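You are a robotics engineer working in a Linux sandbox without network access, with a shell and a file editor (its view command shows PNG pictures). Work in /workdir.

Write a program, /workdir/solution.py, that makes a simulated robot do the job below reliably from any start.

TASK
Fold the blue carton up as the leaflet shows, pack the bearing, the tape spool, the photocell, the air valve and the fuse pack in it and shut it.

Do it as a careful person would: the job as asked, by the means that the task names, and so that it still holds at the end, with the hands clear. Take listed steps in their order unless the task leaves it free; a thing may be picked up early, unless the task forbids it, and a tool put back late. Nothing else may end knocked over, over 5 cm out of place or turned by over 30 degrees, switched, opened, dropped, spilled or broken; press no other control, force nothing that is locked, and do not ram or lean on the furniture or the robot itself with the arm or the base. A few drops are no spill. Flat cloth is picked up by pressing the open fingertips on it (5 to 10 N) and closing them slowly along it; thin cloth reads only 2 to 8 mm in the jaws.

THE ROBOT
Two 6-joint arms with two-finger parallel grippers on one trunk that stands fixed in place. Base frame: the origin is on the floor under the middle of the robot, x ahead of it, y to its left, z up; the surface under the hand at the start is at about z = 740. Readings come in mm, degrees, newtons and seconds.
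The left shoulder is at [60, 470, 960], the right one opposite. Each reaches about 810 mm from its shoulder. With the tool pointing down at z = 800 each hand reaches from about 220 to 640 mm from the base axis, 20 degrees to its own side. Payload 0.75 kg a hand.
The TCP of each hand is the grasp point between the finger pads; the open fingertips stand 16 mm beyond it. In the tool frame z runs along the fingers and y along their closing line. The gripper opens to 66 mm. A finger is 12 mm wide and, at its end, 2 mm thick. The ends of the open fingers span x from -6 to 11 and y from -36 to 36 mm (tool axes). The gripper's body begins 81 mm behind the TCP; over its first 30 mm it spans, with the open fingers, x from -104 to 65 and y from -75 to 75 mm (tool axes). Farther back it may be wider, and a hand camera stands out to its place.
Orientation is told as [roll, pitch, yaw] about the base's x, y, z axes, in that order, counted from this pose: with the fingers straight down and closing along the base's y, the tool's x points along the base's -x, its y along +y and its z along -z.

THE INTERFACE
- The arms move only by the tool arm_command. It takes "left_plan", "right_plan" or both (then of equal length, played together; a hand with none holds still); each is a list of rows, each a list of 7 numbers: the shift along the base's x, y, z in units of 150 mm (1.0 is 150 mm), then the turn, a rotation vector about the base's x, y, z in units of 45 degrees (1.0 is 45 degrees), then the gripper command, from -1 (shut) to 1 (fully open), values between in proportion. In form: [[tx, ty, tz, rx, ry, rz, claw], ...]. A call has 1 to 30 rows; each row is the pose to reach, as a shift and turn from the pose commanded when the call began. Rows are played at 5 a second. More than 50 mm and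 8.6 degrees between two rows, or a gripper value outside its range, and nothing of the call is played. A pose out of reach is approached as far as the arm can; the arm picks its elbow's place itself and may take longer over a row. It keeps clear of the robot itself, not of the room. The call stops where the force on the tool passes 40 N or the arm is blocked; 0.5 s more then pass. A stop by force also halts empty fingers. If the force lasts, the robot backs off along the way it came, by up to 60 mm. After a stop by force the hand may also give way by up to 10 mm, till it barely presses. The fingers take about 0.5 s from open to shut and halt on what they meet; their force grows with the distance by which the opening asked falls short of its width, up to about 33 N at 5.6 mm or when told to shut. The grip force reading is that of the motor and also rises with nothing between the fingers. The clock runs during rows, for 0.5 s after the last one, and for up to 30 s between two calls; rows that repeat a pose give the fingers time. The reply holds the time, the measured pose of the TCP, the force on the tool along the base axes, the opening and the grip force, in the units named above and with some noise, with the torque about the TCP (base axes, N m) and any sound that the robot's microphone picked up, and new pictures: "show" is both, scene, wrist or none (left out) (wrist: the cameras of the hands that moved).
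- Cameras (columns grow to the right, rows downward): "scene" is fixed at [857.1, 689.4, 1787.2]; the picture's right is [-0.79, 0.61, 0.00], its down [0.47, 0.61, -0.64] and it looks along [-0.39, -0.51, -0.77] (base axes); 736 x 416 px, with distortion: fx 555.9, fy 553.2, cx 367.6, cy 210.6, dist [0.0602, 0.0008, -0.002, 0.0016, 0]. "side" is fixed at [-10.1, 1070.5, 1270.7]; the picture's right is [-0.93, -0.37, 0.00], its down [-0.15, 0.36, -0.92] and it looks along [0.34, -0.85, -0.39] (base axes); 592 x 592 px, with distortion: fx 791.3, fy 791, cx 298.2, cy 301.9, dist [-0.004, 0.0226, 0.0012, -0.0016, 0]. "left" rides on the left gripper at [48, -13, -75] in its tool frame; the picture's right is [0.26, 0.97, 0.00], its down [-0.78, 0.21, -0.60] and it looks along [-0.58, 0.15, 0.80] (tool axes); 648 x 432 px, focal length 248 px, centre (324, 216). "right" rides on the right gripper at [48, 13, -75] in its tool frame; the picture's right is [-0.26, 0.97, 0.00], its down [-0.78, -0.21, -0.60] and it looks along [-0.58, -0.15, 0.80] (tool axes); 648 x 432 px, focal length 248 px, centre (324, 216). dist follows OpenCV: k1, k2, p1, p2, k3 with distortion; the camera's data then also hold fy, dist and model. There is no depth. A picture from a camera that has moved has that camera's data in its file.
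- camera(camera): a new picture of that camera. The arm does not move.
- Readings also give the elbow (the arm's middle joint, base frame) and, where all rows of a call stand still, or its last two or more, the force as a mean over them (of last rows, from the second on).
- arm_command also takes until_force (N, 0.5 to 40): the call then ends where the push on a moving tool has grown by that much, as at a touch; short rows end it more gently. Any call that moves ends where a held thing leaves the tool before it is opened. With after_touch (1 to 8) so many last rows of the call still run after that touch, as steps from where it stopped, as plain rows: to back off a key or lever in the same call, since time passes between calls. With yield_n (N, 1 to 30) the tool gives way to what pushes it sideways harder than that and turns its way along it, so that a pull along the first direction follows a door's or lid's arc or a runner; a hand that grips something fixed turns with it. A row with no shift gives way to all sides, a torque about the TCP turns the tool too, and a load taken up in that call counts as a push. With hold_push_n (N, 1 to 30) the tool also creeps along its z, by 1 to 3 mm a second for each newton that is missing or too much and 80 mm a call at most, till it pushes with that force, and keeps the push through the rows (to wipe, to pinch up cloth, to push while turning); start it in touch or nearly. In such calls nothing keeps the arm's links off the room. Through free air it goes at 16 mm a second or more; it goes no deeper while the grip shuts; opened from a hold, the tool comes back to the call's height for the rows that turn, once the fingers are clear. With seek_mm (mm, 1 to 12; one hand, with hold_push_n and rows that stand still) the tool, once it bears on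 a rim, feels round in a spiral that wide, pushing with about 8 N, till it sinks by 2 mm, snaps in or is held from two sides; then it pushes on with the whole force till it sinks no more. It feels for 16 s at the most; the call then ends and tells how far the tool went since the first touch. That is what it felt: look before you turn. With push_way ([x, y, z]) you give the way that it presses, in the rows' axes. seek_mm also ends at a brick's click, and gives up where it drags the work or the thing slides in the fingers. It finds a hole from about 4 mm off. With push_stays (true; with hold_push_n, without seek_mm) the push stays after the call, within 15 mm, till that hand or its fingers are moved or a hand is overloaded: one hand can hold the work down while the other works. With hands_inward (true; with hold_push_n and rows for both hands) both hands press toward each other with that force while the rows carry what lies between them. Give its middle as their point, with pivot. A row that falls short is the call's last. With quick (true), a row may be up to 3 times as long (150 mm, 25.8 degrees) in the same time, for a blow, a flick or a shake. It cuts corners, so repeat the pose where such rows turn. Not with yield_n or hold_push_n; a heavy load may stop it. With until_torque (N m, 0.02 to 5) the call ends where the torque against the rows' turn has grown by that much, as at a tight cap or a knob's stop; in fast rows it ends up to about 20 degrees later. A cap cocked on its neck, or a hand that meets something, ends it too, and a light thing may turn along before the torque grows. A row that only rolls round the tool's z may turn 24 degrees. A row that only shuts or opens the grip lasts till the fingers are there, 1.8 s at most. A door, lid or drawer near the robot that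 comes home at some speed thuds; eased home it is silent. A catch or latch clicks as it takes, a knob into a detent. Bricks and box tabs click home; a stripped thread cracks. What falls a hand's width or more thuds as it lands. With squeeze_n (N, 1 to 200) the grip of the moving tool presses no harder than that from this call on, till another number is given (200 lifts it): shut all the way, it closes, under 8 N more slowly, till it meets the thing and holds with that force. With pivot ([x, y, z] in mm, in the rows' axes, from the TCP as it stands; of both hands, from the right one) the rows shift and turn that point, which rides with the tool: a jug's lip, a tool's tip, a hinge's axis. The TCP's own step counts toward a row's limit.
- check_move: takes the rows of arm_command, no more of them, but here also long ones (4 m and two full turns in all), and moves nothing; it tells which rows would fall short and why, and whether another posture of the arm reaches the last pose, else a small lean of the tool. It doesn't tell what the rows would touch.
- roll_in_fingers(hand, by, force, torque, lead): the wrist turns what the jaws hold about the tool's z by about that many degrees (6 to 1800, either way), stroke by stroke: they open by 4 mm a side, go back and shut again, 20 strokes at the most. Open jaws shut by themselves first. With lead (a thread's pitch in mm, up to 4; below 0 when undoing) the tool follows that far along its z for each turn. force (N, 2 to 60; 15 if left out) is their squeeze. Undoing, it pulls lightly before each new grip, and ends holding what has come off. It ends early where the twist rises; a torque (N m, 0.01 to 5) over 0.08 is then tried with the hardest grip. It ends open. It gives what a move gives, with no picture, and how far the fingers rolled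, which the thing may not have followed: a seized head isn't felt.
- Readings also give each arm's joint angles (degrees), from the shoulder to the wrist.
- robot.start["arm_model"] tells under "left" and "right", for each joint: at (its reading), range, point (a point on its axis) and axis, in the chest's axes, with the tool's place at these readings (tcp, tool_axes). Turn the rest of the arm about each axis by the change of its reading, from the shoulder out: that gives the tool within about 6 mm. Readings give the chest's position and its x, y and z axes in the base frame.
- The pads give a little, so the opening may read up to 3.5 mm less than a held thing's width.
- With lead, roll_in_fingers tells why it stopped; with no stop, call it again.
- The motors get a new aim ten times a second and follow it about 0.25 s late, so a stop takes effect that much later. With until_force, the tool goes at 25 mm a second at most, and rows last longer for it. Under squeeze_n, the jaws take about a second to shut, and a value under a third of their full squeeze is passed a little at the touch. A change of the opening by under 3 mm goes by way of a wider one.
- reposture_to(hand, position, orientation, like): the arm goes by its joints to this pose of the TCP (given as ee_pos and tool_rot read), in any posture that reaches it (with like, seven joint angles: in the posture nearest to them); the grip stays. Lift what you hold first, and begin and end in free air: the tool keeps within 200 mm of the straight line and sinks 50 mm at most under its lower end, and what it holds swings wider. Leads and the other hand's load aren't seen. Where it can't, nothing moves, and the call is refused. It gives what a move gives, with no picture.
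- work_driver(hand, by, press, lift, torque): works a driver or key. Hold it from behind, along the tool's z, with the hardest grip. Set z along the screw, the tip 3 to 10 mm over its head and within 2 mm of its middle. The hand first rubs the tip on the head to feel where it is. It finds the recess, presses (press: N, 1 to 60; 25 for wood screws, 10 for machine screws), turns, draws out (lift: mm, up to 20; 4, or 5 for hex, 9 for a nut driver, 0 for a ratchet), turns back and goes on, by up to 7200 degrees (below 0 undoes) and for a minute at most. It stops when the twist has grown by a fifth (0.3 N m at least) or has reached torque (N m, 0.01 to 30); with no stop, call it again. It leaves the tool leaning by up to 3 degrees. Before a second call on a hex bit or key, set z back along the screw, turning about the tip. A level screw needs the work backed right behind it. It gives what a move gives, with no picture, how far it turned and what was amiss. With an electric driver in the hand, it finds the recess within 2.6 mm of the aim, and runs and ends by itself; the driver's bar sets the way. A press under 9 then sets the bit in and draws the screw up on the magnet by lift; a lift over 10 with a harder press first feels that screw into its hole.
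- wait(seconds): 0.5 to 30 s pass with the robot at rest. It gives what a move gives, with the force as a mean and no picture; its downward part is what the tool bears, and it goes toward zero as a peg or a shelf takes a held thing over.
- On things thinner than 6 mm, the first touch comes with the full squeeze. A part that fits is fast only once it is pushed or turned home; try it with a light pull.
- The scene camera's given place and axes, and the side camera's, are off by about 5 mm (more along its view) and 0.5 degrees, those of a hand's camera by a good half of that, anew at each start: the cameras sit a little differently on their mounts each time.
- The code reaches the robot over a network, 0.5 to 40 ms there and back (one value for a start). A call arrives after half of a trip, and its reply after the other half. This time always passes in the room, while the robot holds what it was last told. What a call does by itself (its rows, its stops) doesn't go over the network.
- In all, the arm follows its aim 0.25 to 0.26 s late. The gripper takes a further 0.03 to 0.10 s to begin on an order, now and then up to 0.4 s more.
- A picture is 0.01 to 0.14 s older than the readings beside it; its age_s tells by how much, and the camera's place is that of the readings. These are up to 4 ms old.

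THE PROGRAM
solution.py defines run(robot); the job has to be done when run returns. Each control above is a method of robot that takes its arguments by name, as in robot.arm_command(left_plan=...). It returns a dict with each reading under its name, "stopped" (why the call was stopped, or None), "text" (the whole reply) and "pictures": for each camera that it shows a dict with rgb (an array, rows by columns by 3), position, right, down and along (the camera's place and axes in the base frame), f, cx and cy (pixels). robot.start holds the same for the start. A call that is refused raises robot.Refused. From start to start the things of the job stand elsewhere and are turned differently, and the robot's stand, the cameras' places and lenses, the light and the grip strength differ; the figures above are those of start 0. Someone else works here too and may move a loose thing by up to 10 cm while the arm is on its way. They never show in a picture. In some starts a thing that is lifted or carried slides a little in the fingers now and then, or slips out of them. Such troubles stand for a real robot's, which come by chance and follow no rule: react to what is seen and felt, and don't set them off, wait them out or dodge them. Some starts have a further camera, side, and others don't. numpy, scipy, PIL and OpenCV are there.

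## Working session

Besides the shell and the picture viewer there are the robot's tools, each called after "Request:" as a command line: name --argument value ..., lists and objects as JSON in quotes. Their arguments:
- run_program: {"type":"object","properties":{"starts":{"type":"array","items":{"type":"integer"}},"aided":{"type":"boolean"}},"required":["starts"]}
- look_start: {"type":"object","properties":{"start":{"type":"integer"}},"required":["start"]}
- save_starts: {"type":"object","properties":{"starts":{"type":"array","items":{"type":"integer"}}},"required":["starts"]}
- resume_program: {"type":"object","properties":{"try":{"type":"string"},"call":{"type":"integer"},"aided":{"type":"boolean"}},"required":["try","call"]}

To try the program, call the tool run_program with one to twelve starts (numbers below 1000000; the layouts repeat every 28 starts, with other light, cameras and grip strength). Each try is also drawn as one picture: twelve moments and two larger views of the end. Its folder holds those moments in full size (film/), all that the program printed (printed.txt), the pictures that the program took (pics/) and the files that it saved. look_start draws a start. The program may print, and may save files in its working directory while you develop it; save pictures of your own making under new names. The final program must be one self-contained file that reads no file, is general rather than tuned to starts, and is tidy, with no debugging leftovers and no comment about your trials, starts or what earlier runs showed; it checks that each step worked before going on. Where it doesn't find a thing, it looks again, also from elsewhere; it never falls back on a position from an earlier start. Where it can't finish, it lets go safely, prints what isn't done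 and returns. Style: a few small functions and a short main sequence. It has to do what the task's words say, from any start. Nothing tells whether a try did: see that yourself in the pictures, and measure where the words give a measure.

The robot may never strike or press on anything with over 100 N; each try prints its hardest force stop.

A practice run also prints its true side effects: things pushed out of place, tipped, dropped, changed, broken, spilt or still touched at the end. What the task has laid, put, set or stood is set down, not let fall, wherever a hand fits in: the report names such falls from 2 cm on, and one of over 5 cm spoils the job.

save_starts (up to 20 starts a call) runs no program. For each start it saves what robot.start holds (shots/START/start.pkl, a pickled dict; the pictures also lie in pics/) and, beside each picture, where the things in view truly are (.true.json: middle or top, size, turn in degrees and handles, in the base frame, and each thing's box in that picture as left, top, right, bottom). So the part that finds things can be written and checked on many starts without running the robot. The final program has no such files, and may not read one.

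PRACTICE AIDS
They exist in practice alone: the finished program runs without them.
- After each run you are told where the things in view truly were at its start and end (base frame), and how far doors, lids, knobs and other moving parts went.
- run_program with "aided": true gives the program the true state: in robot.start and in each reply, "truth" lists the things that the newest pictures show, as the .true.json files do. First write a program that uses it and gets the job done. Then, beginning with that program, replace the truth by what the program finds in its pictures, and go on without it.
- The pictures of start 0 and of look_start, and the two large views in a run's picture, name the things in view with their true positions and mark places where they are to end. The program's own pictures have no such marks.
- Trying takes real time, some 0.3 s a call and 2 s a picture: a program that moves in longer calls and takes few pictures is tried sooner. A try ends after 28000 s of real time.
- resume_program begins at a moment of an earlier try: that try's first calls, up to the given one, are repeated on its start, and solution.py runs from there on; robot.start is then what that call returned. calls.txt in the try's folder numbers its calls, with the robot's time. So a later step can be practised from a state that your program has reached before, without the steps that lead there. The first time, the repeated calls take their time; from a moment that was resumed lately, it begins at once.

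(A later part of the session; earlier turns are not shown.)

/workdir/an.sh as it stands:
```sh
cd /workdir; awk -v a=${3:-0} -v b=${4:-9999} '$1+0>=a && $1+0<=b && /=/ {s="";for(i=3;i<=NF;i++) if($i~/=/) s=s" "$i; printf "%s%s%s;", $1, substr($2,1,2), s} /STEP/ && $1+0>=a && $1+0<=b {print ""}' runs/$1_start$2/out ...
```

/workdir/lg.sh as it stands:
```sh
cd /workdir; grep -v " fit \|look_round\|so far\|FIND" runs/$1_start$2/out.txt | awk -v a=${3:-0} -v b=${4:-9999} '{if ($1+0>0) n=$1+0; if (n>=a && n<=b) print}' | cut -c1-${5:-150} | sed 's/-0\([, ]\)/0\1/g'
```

```bash
cd /workdir && sh lg.sh 092 117 46 51 150; sh lg.sh 092 117 156 162 150; for s in 117 124 137; do sh an.sh 092 $s | sed -n '3,3p;6,6p;8,8p'; done; sh an.sh 092 114 | sed -n 6p; grep -h "FIT" runs/092_start1[123][347]/out.txt | awk '{gsub(/[(),]/,"",$5);gsub(/[(),]/,"",$6); if ($6<0.8*$5) print}' | cut -c1-120
```

```text
46 hold l -12,8,4 e -2,-2,0 F 5,-5,20 w0/25
47 fold r -151,39,71 e -1,-1,-1 F 13,8,2 w66/0
47 FIT r ok (137, 132) pose 402,10,180 err 1,0,-1 wob 0,0,0 fs 8/0 ffe -4/0 fbe -0/0
48 touch r -152,39,1 e -1,-1,0 F 3,2,9 w66/0 l -12,10,4 e -2,-1,0 F 2,-4,20 w0/25
49 sweep r -145,39,2 e 0,-1,0 F -24,-5,-4 w66/0 l -13,11,4 e -3,-1,1 F 11,-4,20 w0/24
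50 sweep r -137,37,12 e -79,-3,-12 F 8,6,2 w66/0 l -13,12,5 e -3,0,2 F 1,-2,1 w0/0 [404, 8, 742, -180, 0]
50    !! stopped in row 7 (left hand): the force on the tool passed its limit at 40 N (the readings are from after the stop); the commanded pose is no
Could not fold the sides up: stopped in row 7 (left hand): the force on the tool passed its limit at 40 N (the readings are from after the stop); the 
51 let_go l -19,-37,114 e 1,-1,-6 F -1,0,-4 w10/0
156 fold r 1,328,73 e 1,0,1 F 1,2,3 w66/0 l 4,-14,5 e -1,0,0 F 6,-3,21 w0/25 lf=1
156 FIT r ok (185, 179) pose 412,66,174 err 0,-5,-1 wob 0,0,0 l 13/0 bw 1/0 f 1/1
157 fold_flap r 6,302,2 e 6,-3,-1 F 4,3,4 w0/24
158 hold l 1,205,43 e 1,0,-2 F 6,-9,3 w0/25
159 hold l -2,205,3 e -2,0,-1 F -2,0,20 w0/25
160 touch r -1,329,2 e -1,1,1 F 5,4,15 w14/0 l -2,205,3 e -2,0,-1 F -4,0,19 w0/25
161 sweep r -4,327,3 e -4,62,-23 F -2,-1,0 w15/0 l -2,206,4 e -2,1,0 F 4,-4,4 w0/25 [412, 73, 756, 176, 6] l=8 lf=26 bw=-2
161    !! stopped in row 3 (right hand): the force on the tool passed its limit at 40 N (the readings are from after the stop); the commanded pose is 
Could not fold the lid's flap: stopped in row 3 (right hand): the force on the tool passed its limit at 40 N (the readings are from after the stop); t
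162 let_go l 7,156,116 e 0,-1,-4 F 0,0,-5 w10/0
92fo lfe=86 ls=72;96fo rfe=90 rs=74;
155sw lf=5;156fo lf=1;161sw l=8 lf=26 bw=-2;166lo l=11;180sw l=8 lf=129;184fo lf=65;
216pu rbe=86 bw=27;
69fo lfe=86 ls=73;72fo rfe=88 rs=75;
131sw lf=5;132fo lf=1;137sw l=8 lf=130 bw=-2;141fo lf=65;
174pu rbe=86 rs=91 bw=28;
63fo lfe=87 ls=73;66fo rfe=89 rs=75;
129sw lf=5;130fo lf=1;135sw l=8 lf=126 bw=-2;139fo lf=63;
171pu rbe=86 rs=91 bw=28;
126sw lf=4;127fo lf=1;132sw l=8 lf=126 bw=-2;136fo lf=63;
49 FIT r ok 114 112 pose 402,7,181 err -1,3,1 wob 0,0,-0 fs -0/0 ffe -0/0 fbe -0/0
53 FIT r ok 114 114 pose 401,6,180 err -0,3,1 wob 0,0,-0 fs 16/14 ffe -2/0 fbe 0/0
63 FIT r ok 106 100 pose 400,6,179 err -1,4,1 wob 0,-0,0 fs 90/90 ffe -38/-38 fbe 0/-34
79 FIT l ok 115 114 pose 404,7,180 err -1,-0,0 wob -0,0,0 fw -0/0 wt -2/-0
83 FIT l ok 109 107 pose 405,7,180 err -1,-0,0 wob -0,-0,0 fw 1/1 wt 12/11
140 FIT r ok 118 113 pose 402,72,182 err -1,-4,-0 wob -0,0,0 l 15/46 bw 35/30
37 FIT r ok 117 115 pose 407,9,181 err -1,0,0 wob -0,0,-0 fs -0/0 ffe -0/0 fbe -0/0
41 FIT r ok 106 101 pose 405,8,180 err 1,0,-0 wob 0,0,-0 fs 23/12 ffe -5/0 fbe -0/0
67 FIT l ok 106 103 pose 407,10,180 err 0,-1,-0 wob -0,0,-0 fw -1/0 wt -2/-0
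115 FIT r ok 129 101 pose 393,79,183 err -6,2,3 wob -0,-0,-0 fw 38/4
161 FIT l ok 124 112 pose 402,85,181 err -1,-0,0 wob 0,-0,0
18 FIT l ok 65 37 pose 399,9,180 err 2,-3,-0 wob 0,0,0
30 FIT r ok 121 120 pose 405,8,182 err 3,-1,-1 wob -0,0,0 ns 30/29 nfe -0/-0 nbe 0/0
64 FIT r ok 111 103 pose 407,6,180 err 2,-2,-0 wob -0,0,-0 fs 30/0 ffe -10/0 fbe -0/0
191 FIT l ok 118 105 pose 422,76,174 err 2,-3,-0 wob -0,-0,0
227 FIT l ok 116 101 pose 416,71,176 err 2,-3,-0 wob 0,0,-0
43 FIT r ok 120 107 pose 401,9,181 err 6,-2,-1 wob 0,-0,-0 fs 29/0 ffe -11/0 fbe 0/0
57 FIT r ok 115 112 pose 396,8,179 err 5,-1,0 wob 0,0,0 fs 91/91 ffe -39/-39 fbe 0/-36
73 FIT l ok 113 105 pose 400,9,180 err 6,-4,-1 wob -0,0,0 fw -1/0 wt -2/-0
80 FIT l ok 160 125 pose 400,9,181 err 6,-5,-0 wob 0,-0,-1 ns 92/92 fs 92/92
146 FIT r ok 118 115 pose 403,72,182 err 5,-7,-1 wob -0,0,0 l 17/46 bw 33/-2
26 FIT r ok 121 122 pose 402,6,182 err -0,-2,-1 wob -0,0,-0 ns 11/10 nfe -1/0 nbe 0/0
37 FIT r ok 115 109 pose 402,8,182 err 0,-0,-1 wob 0,-0,-0 fs 0/0 ffe -0/0 fbe 0/0
106 FIT r ok 107 101 pose 387,68,184 err 1,-3,0 wob -0,-0,0 fw 16/18
```

```bash
cd /workdir && wc -l src/*.py && cat src/a_arm.py && cat mk.sh mockall.sh
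```

```text
  272 src/a_arm.py
  282 src/b_see.py
   76 src/b_things.py
   90 src/c_hands.py
  178 src/d_pack.py
  361 src/e_job.py
   25 src/f_main.py
 1284 total
import contextlib
import copy
import functools
import re

import cv2
import numpy as np
from scipy.ndimage import binary_dilation, binary_opening, map_coordinates, maximum_filter
from scipy.optimize import approx_fprime
from scipy.spatial import KDTree
from scipy.spatial.transform import Rotation

X, Y, Z = np.eye(3)
TABLE = 740.0
OPEN = 66.0
TRIES = 4
SIDES = ("near", X), ("far", -X)
DOWN = np.diag([-1.0, 1.0, -1.0])
TIP = np.array([4.0, 0.0, 16.0])
LINKS = np.array([[0, 0, 0], [59.55, 0, 300], [0, 0, 200], [0, 0, 100], [0, 0, 104.7], [0, 0, 95]])
LIMITS = np.array([[-175, -104, 2, -175, -105, -175], [175, 70, 178, 175, 126, 175]])
STIFFNESS = np.radians([75, 275, 290, 76, 160, 10.4])


class Failed(Exception):
    """A step did not do what it should."""


def unit(v):
    return v / np.linalg.norm(v, axis=-1, keepdims=True)


def turn(degrees):
    """Rotation matrix of a rotation vector."""
    return cv2.Rodrigues(np.radians(degrees))[0]


def turn_of(R):
    return np.degrees(Rotation.from_matrix(R).as_rotvec())


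def arc(a, b, degrees):
    """The direction so many degrees from a toward b."""
    return a * np.cos(np.radians(degrees)) + b * np.sin(np.radians(degrees))


def wrap(degrees):
    return (degrees + 180) % 360 - 180


def tool_axes(lean, facing):
    """Tool axes with the fingers leaning so many degrees toward x and y, and the camera looking that way."""
    z = unit(np.tan(np.radians(lean)) - Z)
    y = unit(np.cross(facing, z))
    return np.stack([np.cross(y, z), y, z], 1)


class Arm:
    """One arm. Moves are queued in true coordinates, with sag, friction and a wanted push fed forward."""

    def __init__(self, name, reply):
        self.name, self.side = name, 1 if name == "left" else -1
        self.shoulder = np.array([60.0, 470.0 * self.side, 960.0])
        self.error, self.fingers, self.laden = np.zeros(19), None, False
        self.read(reply)
        self.halt()
        self.sent, self.gap, self.point, self.finger, self.lags = self.reading, OPEN, TIP, 0, []

    def halt(self):
        """Drop what is queued, and go on from where the arm is."""
        self.q, self.way, self.push, self.rows = self.joints, np.zeros(6), 0 * Z, []

    def resume(self, rows):
        """Queue these rows anew, after a stop has set the command to where the arm is."""
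        still = copy.copy(self)
        still.halt()
        self.sent, self.rows = self.chain(self.joints - still.lag())[2:], []
        for row in rows:
            self.add_row(*row)

    def read(self, reply):
        self.joints = np.delete(np.array(reply[self.name + "_joint angles"], float), 2)
        R = Rotation.from_euler("xyz", reply[self.name + "_tool_rot"], degrees=True).as_matrix() @ DOWN
        self.reading = np.array(reply[self.name + "_ee_pos"], float), R
        self.width = reply[self.name + "_gripper_width"]
        self.force = np.linalg.norm(reply[self.name + "_ft_force"])

    def chain(self, q):
        """Joint points, joint axes, TCP and tool axes of the nominal arm."""
        p, R, points, axes = self.shoulder, np.eye(3), [], []
        roll = -self.side * Z
        for angle, axis, link in zip(q, (roll, Y, Y, roll, Y, roll), LINKS):
            points.append(p)
            axes.append(R @ axis)
            R = R @ turn(axis * angle)
            p = p + R @ link
        return np.array(points), np.array(axes), p, R

    def inverse(self, p, R):
        wrist = p - LINKS[4:, 2].sum() * R[:, 2] - self.shoulder
        a, b, d = np.linalg.norm(LINKS[1]), LINKS[2:4, 2].sum(), np.linalg.norm(wrist)
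        if d > a + b - 1:
            raise Failed("out of reach")
        kink = np.arctan2(LINKS[1, 0], LINKS[1, 2])
        q1 = np.arctan2(wrist[1], wrist[0])
        q2 = np.arccos(wrist[2] / d) - np.arccos((a * a + d * d - b * b) / (2 * a * d)) - kink
        q3 = np.pi - np.arccos((a * a + b * b - d * d) / (2 * a * b)) + kink
        M = Rotation.from_euler("ZY", [q1, q2 + q3]).as_matrix().T @ R
        q4, q5, q6 = np.arctan2(M[1, 2], M[0, 2]), np.arccos(min(M[2, 2], 1)), np.arctan2(M[2, 1], -M[2, 0])
        both = np.degrees([[q1, q2, q3, q4, q5, q6], [q1, q2, q3, q4 + np.pi, -q5, q6 + np.pi]])
        return wrap(both * [-self.side, 1, 1, -self.side, 1, -self.side])

    def true_tool(self, q, error):
        """Tool pose with joint offsets, a shifted and tilted mount and longer links."""
        points, _, p, R = self.chain(q + error[:6])
        p = p + unit(points[2] - points[1]) * error[11] + unit(points[4] - points[2]) * error[12]
        tilt = turn([*error[9:11], 0])
        return self.shoulder + error[6:9] + tilt @ (p - self.shoulder), tilt @ R

    def true_view(self, view, error, wobble=np.zeros(6)):
        """A view of this hand's camera, from where that truly is. The wobble shifts and turns the hand further."""
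        (p0, R0), (p, R) = self.chain(view.joints)[2:], self.true_tool(view.joints, error)
        R, view = turn(wobble[3:]) @ R, copy.copy(view)
        view.position = p + wobble[:3] + R @ ((view.position - p0) @ R0 + error[13:16])
        view.axes = R @ turn(error[16:]) @ R0.T @ view.axes
        return view

    def outward(self, place):
        return (place - self.shoulder) * [1, 1, 0]

    def strain(self, place):
        """How far a place lies beyond easy reach, or too near the robot's stand."""
        return max(np.linalg.norm(self.outward(place)) - 590, 320 - place[0])

    def lean_for(self, place):
        """How the fingers must lean to reach a place on the table."""
        out = self.outward(place)
        return unit(out) * np.interp(np.linalg.norm(out), [560, 640, 675, 725], [0, 17, 28, 46])

    def trailing(self, place):
        """Tool axes with which a fingertip slides on the table without digging in."""
        out = self.outward(place)
        return tool_axes(self.lean_for(place) + unit(out) * np.interp(np.linalg.norm(out), [380, 540], [-22, 0]), out)

    def offset(self, gap):
        return self.point + Y * self.finger * gap / 2

    def aim(self):
        """Where the working point is wanted, and the tool's axes."""
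        p, R = self.true_tool(self.q, self.error)
        return p + R @ self.offset(self.gap), R

    def tip(self):
        """Where the working point is."""
        p, R = self.true_tool(self.joints, self.error)
        return p + self.reading[0] - self.chain(self.joints)[2] + R @ self.offset(self.width)

    def solve(self, p, R, gap, near=None):
        """Joint readings that truly put the working point at p."""
        p = p - R @ self.offset(gap)
        p1, R1 = p, R
        for _ in range(3):
            both = self.inverse(p1, R1) - self.error[:6]
            q = both[0 if near is None else np.abs(both - near).sum(1).argmin()]
            p2, R2 = self.true_tool(q, self.error)
            p1, R1 = p1 + p - p2, R @ R2.T @ R1
        if (q < LIMITS[0]).any() or (q > LIMITS[1]).any():
            raise Failed("beyond a joint's range")
        return q

    def loads(self):
        """Per joint, the terms that its lag is made of: offset, weight, friction and friction under weight."""
        points, axes, _, R = self.chain(self.q)
        masses = (points[1] + points[2]) / 2, (points[2] + points[4]) / 2, points[4] + R @ [-12, 0, 100]
        weight = np.zeros(6)
        for mass, n in zip(masses, (2, 3, 6)):
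            weight[:n] += (np.cross(mass - points[:n], -0.00785 * Z) * axes[:n]).sum(1)
        return np.stack([np.ones(6), weight, -self.way, -self.way * abs(weight)], 1)

    def lag(self):
        """How far each joint will rest from its command, by a prior and by the free moves so far."""
        prior = np.array([[0, 0, .11, 0], [.1, .11, .15, .08], [.1, .11, .15, .1],
                          [0, .55, .23, 0], [0, .55, .2, 0], [0, 0, .2, 0]])
        A = np.tile(np.diag((0.12 / np.array([.15, .05, .12, .03])) ** 2), (6, 1, 1))
        b = np.einsum("jab,jb->ja", A, prior)
        for loads, lag in self.lags:
            loads = loads * (abs(loads[:, 2:3]) > 0.95)
            A, b = A + loads[:, :, None] * loads[:, None], b + loads * lag[:, None]
        return (self.loads() * np.linalg.solve(A, b[..., None])[..., 0]).sum(1)

    def queue(self, q, gap, push):
        self.way = np.clip(self.way + (q - self.q) / 0.1, -1, 1)
        self.q, self.gap, self.push = q, gap, push
        points, axes, p, R = self.chain(q)
        torque = np.cross(axes, p + R @ self.offset(gap) - points) @ push / 1000
        self.add_row(*self.chain(q - self.lag() + torque / STIFFNESS)[2:], gap)

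    def add_row(self, p, R, gap):
        p0, R0 = self.rows[-1][:2] if self.rows else self.sent
        spin = turn_of(R @ R0.T)
        n = int(max(np.linalg.norm(p - p0) / 48, np.linalg.norm(spin) / 8.4)) + 1
        self.rows += [(p0 + (p - p0) * k / n, turn(spin * k / n) @ R0, gap) for k in range(1, n + 1)]

    def to(self, p=None, R=None, gap=None, push=None, step=20, rows=1):
        """Queue a straight move; what is left out stays."""
        (p0, R0), gap0, push0 = self.aim(), self.gap, self.push
        p, R, gap, push = (old if new is None else new for old, new in zip((p0, R0, gap0, push0), (p, R, gap, push)))
        spin = turn_of(R @ R0.T)
        n = max(rows, int(max(np.linalg.norm(p - p0) / step, np.linalg.norm(spin) / 7)) + 1)
        for k in np.arange(1, n + 1) / n:
            g = gap0 + (gap - gap0) * k
            self.queue(self.solve(p0 + (p - p0) * k, turn(spin * k) @ R0, g, self.q), g, push0 + (push - push0) * k)

    def by(self, shift, **more):
        self.to(self.aim()[0] + shift, **more)

    def fly(self, p, R, gap, bulge=0 * Z):
        """Queue a move by the joints through free air, bowed out by bulge and easing in at its end."""
        q0, q1 = self.q, self.solve(p, R, gap)
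        p, R = self.true_tool((q0 + q1) / 2, self.error)
        bow = (self.inverse(p + bulge, R)[0] - self.inverse(p, R)[0]) * [1, 1, 1, 0, 0, 0]

        def joints(k):
            return q0 + (q1 - q0) * k + 4 * k * (1 - k) * bow
        poses = [self.chain(joints(k))[2:] for k in np.linspace(0, 1, 9)]
        n = int(8 * max(max(np.linalg.norm(a[0] - b[0]) / 42, np.linalg.norm(turn_of(a[1] @ b[1].T)) / 8)
                        for a, b in zip(poses, poses[1:]))) + 1
        for k in [*range(1, n), n - 0.4, n - 0.1, n]:
            self.queue(joints(k / n), gap, 0 * Z)


class Rig:
    """The robot with its two arms."""

    def __init__(self, robot):
        self.robot, self.lost, self.clicks = robot, True, 0
        self.arms = [Arm(name, robot.start) for name in ("left", "right")]

    def play(self, free=False, show="none", **options):
        """Play what the arms have queued, together. Moves that end in free air teach the joints' lag."""
        moving = [arm for arm in self.arms if arm.rows]
        while any(arm.rows for arm in moving):
            queued = {arm: arm.rows or [(*arm.sent, arm.gap)] for arm in moving}
            plans, n = {}, min(30, max(map(len, queued.values())))
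            for arm, rows in queued.items():
                rows, arm.rows = (rows + rows[-1:] * n)[:n], rows[n:]
                p0, R0 = arm.sent
                plans[arm.name + "_plan"] = [np.r_[(p - p0) / 150, turn_of(R @ R0.T) / 45, gap / 33 - 1].tolist()
                                             for p, R, gap in rows]
                arm.sent = rows[-1][:2]
            last = not any(arm.rows for arm in moving)
            reply = self.robot.arm_command(**plans, show=show if last else "none", **options)
            self.clicks += reply["text"].count("click")
            for arm in self.arms:
                arm.read(reply)
            if reply["stopped"] or "out of reach" in reply["text"]:
                why, self.lost = reply["stopped"] or "out of reach", True
                slip = re.search(r"row (\d+).*left the tool", why)
                for arm, rows in queued.items():
                    arm.resume(rows[min(int(slip[1]), len(rows)) - 1:] if slip else [])
                if not slip:
                    raise Failed(why)
        for arm in (arm for arm in moving if free and not arm.push.any()):
            lags = arm.joints - arm.inverse(*arm.sent)
            arm.lags += [(arm.loads(), lag) for lag in lags if np.abs(lag - arm.lag()).max() < 1]
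        return reply

    def repose(self, arm, p):
        """Bring an arm to a pose with the fingers down, at which its command is known exactly."""
        arm.q, arm.push, arm.sent = arm.inverse(p, DOWN)[0], 0 * Z, (p, DOWN)
        arm.read(self.robot.reposture_to(hand=arm.name, position=p.tolist(), orientation=[0, 0, 0],
                                         like=np.insert(arm.q, 2, 0).tolist()))
cd /workdir; if [ -n "$2" ]; then python3 tools/st.py $2 $3 > dev/state.py; echo "RESUME = 1" >> dev/state.py; else echo "RESUME = 0" > dev/state.py; fi
cat src/*.py dev/aided.py dev/state.py dev/$1.py dev/harness.py > solution.py; python3 tools/mock.py ${S:-3} 2>&1 | grep -v '\^^\|^Trace' | tail -14 | cut -c1-170
cd /workdir; seq 0 27 | xargs -P2 -I{} sh -c 'python3 tools/mock.py {} 2>&1 | sed "s/^/{} /" > tmp/mock{}.txt'; cat tmp/mock*.txt | python3 -c "
import sys,re,collections
D=collections.defaultdict(list)
for l in sys.stdin:
    n,r=l.strip().split(' ',1);m=re.match(r'(ok) \d+ calls (.*) s|(.*?) (\(\d+, .*)',r.strip())
    k,v=(m[1] or m[3],m[2] or m[4]) if m and 'FAILED' not in r else (r,'');D[k].append((v,n))
for k,v in D.items():
    G=collections.defaultdict(list)
    for a,n in v: G[a].append(n)
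    print(k[:200],*(a.replace(' ','')+':'+(','.join(n) if len(n)<8 else f'x{len(n)}') for a,n in sorted(G.items())[:8]))
"
```

```bash
cd /workdir && cat src/c_hands.py src/d_pack.py
```

```text
class Hands(Tracker):
    """Basic moves, given in the carton's frame."""

    def at(self, p):
        return self.origin + self.axes @ p

    def local(self, p):
        return (p - self.origin) @ self.axes

    def tool(self, lean, facing):
        return tool_axes(self.axes @ lean, self.axes @ facing)

    def other(self, arm):
        return self.arms[arm is self.arms[0]]

    def inward(self, arm):
        return Y if arm is self.front else -Y

    def use(self, arm, R, out=0 * Z):
        """Work with the lower corner of the fingertip on the side toward out, or of both."""
        arm.point = TIP + X * np.clip(-40 * R[2, 0], -5.5, 5.5)
        arm.finger = np.sign(R[:, 1] @ self.axes @ out)

    def move(self, arm, p=None, push=None, **more):
        arm.to(None if p is None else self.at(p), push=None if push is None else self.axes @ push, **more)

    def shove(self, arm, p, push, **more):
        """Move with a push on the card, which the other hand, holding it, meets."""
        self.move(arm, p, push, **more)
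        holder = self.other(arm)
        self.move(holder, push=push * [-0.6, -0.6, 0] + holder.push * Z, rows=max(1, len(arm.rows) - len(holder.rows)))

    def rise(self, arm, height=80):
        if arm.push.any():
            arm.to(push=0 * Z)
        arm.by(Z * max(0, TABLE + height - arm.aim()[0][2]), step=25)

    def hover(self, arm, p, R, gap=OPEN, out=0 * Z, bow=1):
        """Fly to p, clear of the parts and the walls, and over the lid if that stands in between."""
        start, R0, top = self.local(arm.aim()[0]), arm.aim()[1], self.carton.top()
        height = np.clip(top[2] + 24, 45, 76)
        self.rise(arm, height)
        self.use(arm, R, out)
        if top[2] > 120 and (start - top)[1] * (p - top)[1] < 0:
            for end in (start, p):
                arm.fly(self.at(top + 60 * np.sign(end - top) * Y + 35 * Z), R, gap)
        bow = min(bow, np.linalg.norm((p - start)[:2]) / 150 + np.linalg.norm(turn_of(R @ R0.T)) / 90)
        arm.fly(self.at(p + Z * max(0, height - p[2])), R, gap, bow * (top[2] < 120) * (50 * arm.side * Y + 40 * Z))
        self.move(arm, p)

    def park(self, arm):
        inward = self.inward(arm)
        self.hover(arm, 50 * Y - 280 * inward + 130 * Z, self.tool(10 * inward, inward))

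    def hold(self, arm, p, lean, facing, force=16):
        """Press the card down with shut fingers."""
        self.hover(arm, p + 45 * Z, self.tool(lean, facing), 0)
        self.play(free=True)
        self.move(arm, p + 12 * Z)
        self.move(arm, p + 4 * Z, rows=2)
        self.move(arm, push=-force * Z, rows=2)
        self.play()

    def touch(self, places):
        """Set fingertips down on the table, and return the heights at which they meet it."""
        for arm, p in places.items():
            self.move(arm, p, step=10)
            self.move(arm, push=-7 * Z, rows=2)
        self.play()
        return {arm: self.local(arm.tip())[2] for arm in places}

    def view(self, arm):
        return View(self.play(free=True, show="wrist"), arm)

    def look(self, *arms, moved=2):
        """Finish the moves queued, and measure the carton with these hands' cameras."""
        for arm in arms:
            if not arm.rows:
                arm.to()
        reply = self.play(free=True, show="wrist")
        views = [View(reply, arm) for arm in arms]
        self.measure(views)
        if not any([self.fit(view, moved * (view is views[0])) for view in views]):
            raise Failed("the carton is not as it was expected")

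    def look_from_front(self, moved=2):
        self.hover(self.front, -120 * Y + 90 * Z, self.tool(8 * Y, Y))
        self.look(self.front, moved=moved)


class Packer(Hands):
    """Finds the things, and moves the parts."""

    def __init__(self, robot):
        super().__init__(robot)
        self.parts, self.surveys = parts(), 0

    def look_round(self):
        """Views of the table from several places of both hands, and from other places the next time."""
        views, extra, shift = [], self.carton.top()[2] / 2, np.array([[0, 0, 0], [20, 50, 0], [-10, 20, 20]])[self.surveys % 3]
        self.surveys += 1
        for arm in self.arms:
            self.repose(arm, np.array([390, 220 * arm.side, TABLE + 260]))
        for p, lean, facing in (([400, 230, 250], 0 * X, X), ([500, 290, 230], 12 * X, X),
                                ([370, 290, 230], -18 * X, X), ([420, 200, 170 + extra], -8 * X - 20 * Y, -Y),
                                ([350, 150, 160 + extra], 10 * X + 10 * Y, X - Y)):
            for arm in self.arms:
                mirror = np.array([1, arm.side, 1])
                self.use(arm, DOWN)
                arm.fly((p + shift) * mirror + TABLE * Z, tool_axes(lean * mirror, facing * mirror), OPEN)
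                arm.to()
            reply = self.play(free=True, show="wrist")
            views += [View(reply, arm) for arm in self.arms]
        return views

    def survey(self):
        """Find the carton and the parts afresh."""
        views = self.look_round()
        scene = View(self.robot.camera(camera="scene"))
        for i, arm in enumerate(self.arms):
            if arm.fingers is None:
                brightest = np.max([np.where(view.blue, 160, view.rgb.max(2)) for view in views[i::2]], 0)
                arm.fingers, arm.error[13:16] = brightest < 0.55 * np.percentile(brightest, 80), camera_shift(views[i], brightest)
        self.place(find_carton(self.carton, [scene] + [view.true() for view in views[4:8]]))
        self.doubt[38:41, 38:41] += np.diag([15, 15, 3]) ** 2
        self.measure(views)
        if sum(self.fit(view, 0) for view in views) < 3:
            raise Failed("the carton is not to be seen")
        views, known = [scene] + [view.true() for view in views], [part for part in self.parts if part.packed]
        for part in self.parts:
            if not part.packed and part.find(views, known, (480, 0, TABLE), (300, 620)):
                known.append(part)
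        self.lost = False

    def let_go(self):
        """Set down what a hand still holds, and draw both hands back."""
        for arm in self.arms:
            arm.halt()
        for arm in self.arms:
            with contextlib.suppress(Failed, self.robot.Refused):
                if arm.laden and arm.width > 12:
                    arm.by(Z * (TABLE + 4 - arm.aim()[0][2]))
                    self.play(until_force=12)
            with contextlib.suppress(Failed, self.robot.Refused):
                arm.laden, arm.gap = False, arm.width
                arm.to(gap=min(OPEN, arm.width + 10), rows=3)
                arm.by(-70 * arm.aim()[1][:, 2])
                self.rise(arm, max(120, self.carton.top()[2] + 20))
                self.play()
            arm.halt()

    def arm_for(self, part):
        return self.arms[int(part.where()[1] < 0)]

    def is_far(self, part):
        return np.linalg.norm(self.arm_for(part).outward(part.place)) > 590

    def spot(self, part):
        """Bring a hand over the part, wherever that lies by now, and return that arm."""
        for _ in range(4):
            arm, place = self.arm_for(part), part.place
            facing = unit(arm.outward(place))
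            if not part.round:
                facing = arc(X, Y, part.yaw) * np.sign(arc(X, Y, part.yaw) @ facing)
            R = tool_axes(arm.lean_for(place), facing)
            self.hover(arm, self.local(place - 70 * R[:, 2]), R)
            if not part.find([self.view(arm).true()], self.parts, place):
                break
            askew = 0 if part.round else abs(np.cross(facing, arc(X, Y, part.yaw))[2])
            if np.linalg.norm(part.place - place) < 8 and askew < 0.08:
                return arm
        raise Failed(f"the {part.name} is not to be seen")

    def lower(self, arm, p):
        """Bring the fingertips down to p, unless the hand comes to rest on something."""
        arm.to(p + 7 * Z, step=10)
        self.play()
        free = arm.tip()[2] < p[2] + 12
        arm.to(p if free else arm.tip())
        arm.to()
        return free

    def pick(self, arm, part, R):
        gap = min(OPEN, part.width + 18)
        low = 3.5 + abs(R[2, 1]) * gap / 2
        self.use(arm, R)
        arm.to(part.place + (low + 24) * Z, R, gap)
        if not self.lower(arm, part.place + low * Z):
            raise Failed(f"the fingers do not get down beside the {part.name}")
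        arm.to(gap=0, rows=3)
        self.play()
        arm.laden = True
        self.check_grip(arm, part)
        return low

    def check_grip(self, arm, part):
        if arm.width < 12:
            raise Failed(f"the {part.name} is not in the fingers")

    def put(self, arm, part, p, R):
        """Set the part down at p, and draw the open hand back."""
        self.move(arm, p + 45 * Z)
        self.play()
        p = p + (arm.aim()[0] - arm.tip()) * [1, 1, 0] @ self.axes
        self.move(arm, p + 24 * Z)
        self.lower(arm, self.at(p))
        arm.laden = False
        arm.to(gap=min(OPEN, arm.width + 8))
        arm.to(rows=2)
        arm.to(self.at(p) - 75 * R[:, 2], step=15)
        arm.to(gap=OPEN, rows=2)
        return self.view(arm).true()

    def work_pose(self, forward=0):
        """Where both hands reach the carton, or so much toward its front from there."""
        return np.array([401, self.front.side * (10 + forward), 180 * round(self.pose[2] / 180)])

    def room(self, places):
        """How far places are from the blank on its way to the work pose, and from where the raised lid hinders a hand."""
        card = np.insert(np.argwhere(self.carton.labels.T >= 0)[::50] - 350, 2, 0, 1)
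        way = posed(card, np.linspace(self.pose, self.work_pose(), 6))
        from_lid = np.linalg.norm(places[..., :2] - self.work_pose(-95)[:2], axis=-1) - 180
        return np.min([from_lid] + [KDTree(points).query(places)[0] - 5 * i for i, points in enumerate(way)], 0)

    def set_aside(self, arm, part):
        """Move the part under this hand to the nearest free place that is easy to reach."""
        places = grid(range(330, 510, 15), arm.side * np.arange(250, 480, 15), [TABLE]).reshape(-1, 3)
        cost = np.linalg.norm(places - part.place, axis=1) + 2000 * (self.room(places) < part.length / 2 + 15)
        for other in self.parts:
            if other is not part:
                cost += 20 * np.maximum(0, 100 - np.linalg.norm(places - other.where(), axis=1))
        low = self.pick(arm, part, arm.aim()[1])
        swing = turn(-1.5 * arm.side * np.linalg.norm(arm.lean_for(part.place)) * Z)
        p, R = self.local(places[cost.argmin()] + low * Z), swing @ arm.aim()[1]
        self.hover(arm, p + 45 * Z, R, 0, bow=0)
        if not part.find([self.put(arm, part, p, R)], self.parts, self.at(p)):
            raise Failed(f"the {part.name} is not where it was put")

    def clear_room(self):
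        for part in sorted(self.parts, key=lambda part: -self.room(part.where())):
            if self.room(part.place) < part.length / 2 or self.is_far(part):
                self.set_aside(self.spot(part), part)

    def pack(self, part):
        self.park(self.back)
        self.play(free=True)
        self.look_from_front(moved=4)
        self.park(self.other(self.arm_for(part)))
        arm = self.spot(part)
        if self.is_far(part):
            self.set_aside(arm, part)
            arm = self.spot(part)
        x, y, yaw = part.slot
        p, facing = np.array([x, 4 + y * self.front.side, 6.5]), unit(-arm.aim()[1][:, 0] * [1, 1, 0])
        lean = np.interp(np.linalg.norm(arm.outward(self.at(p))), [560, 600, 655], [0, 16, 30])
        sense = 1 if np.linalg.norm(arm.outward(part.place)) > 440 + 1.3 * lean else -1
        self.pick(arm, part, tool_axes(sense * lean * facing, facing))
        facing = arc(-X, self.inward(arm), yaw)
        R = self.tool(lean * facing, sense * facing)
        self.hover(arm, p + 68 * Z, R, 0, bow=0)
        self.peek()
        self.check_grip(arm, part)
        view = self.put(arm, part, p, R)
        if sample(view.blue, view.project(self.at(p) + grid(range(-12, 13, 3), range(-12, 13, 3), [15]))).mean() > 0.8:
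            raise Failed(f"the {part.name} is not in the carton")
        part.place, part.packed = self.at(p * [1, 1, 0]), True
```

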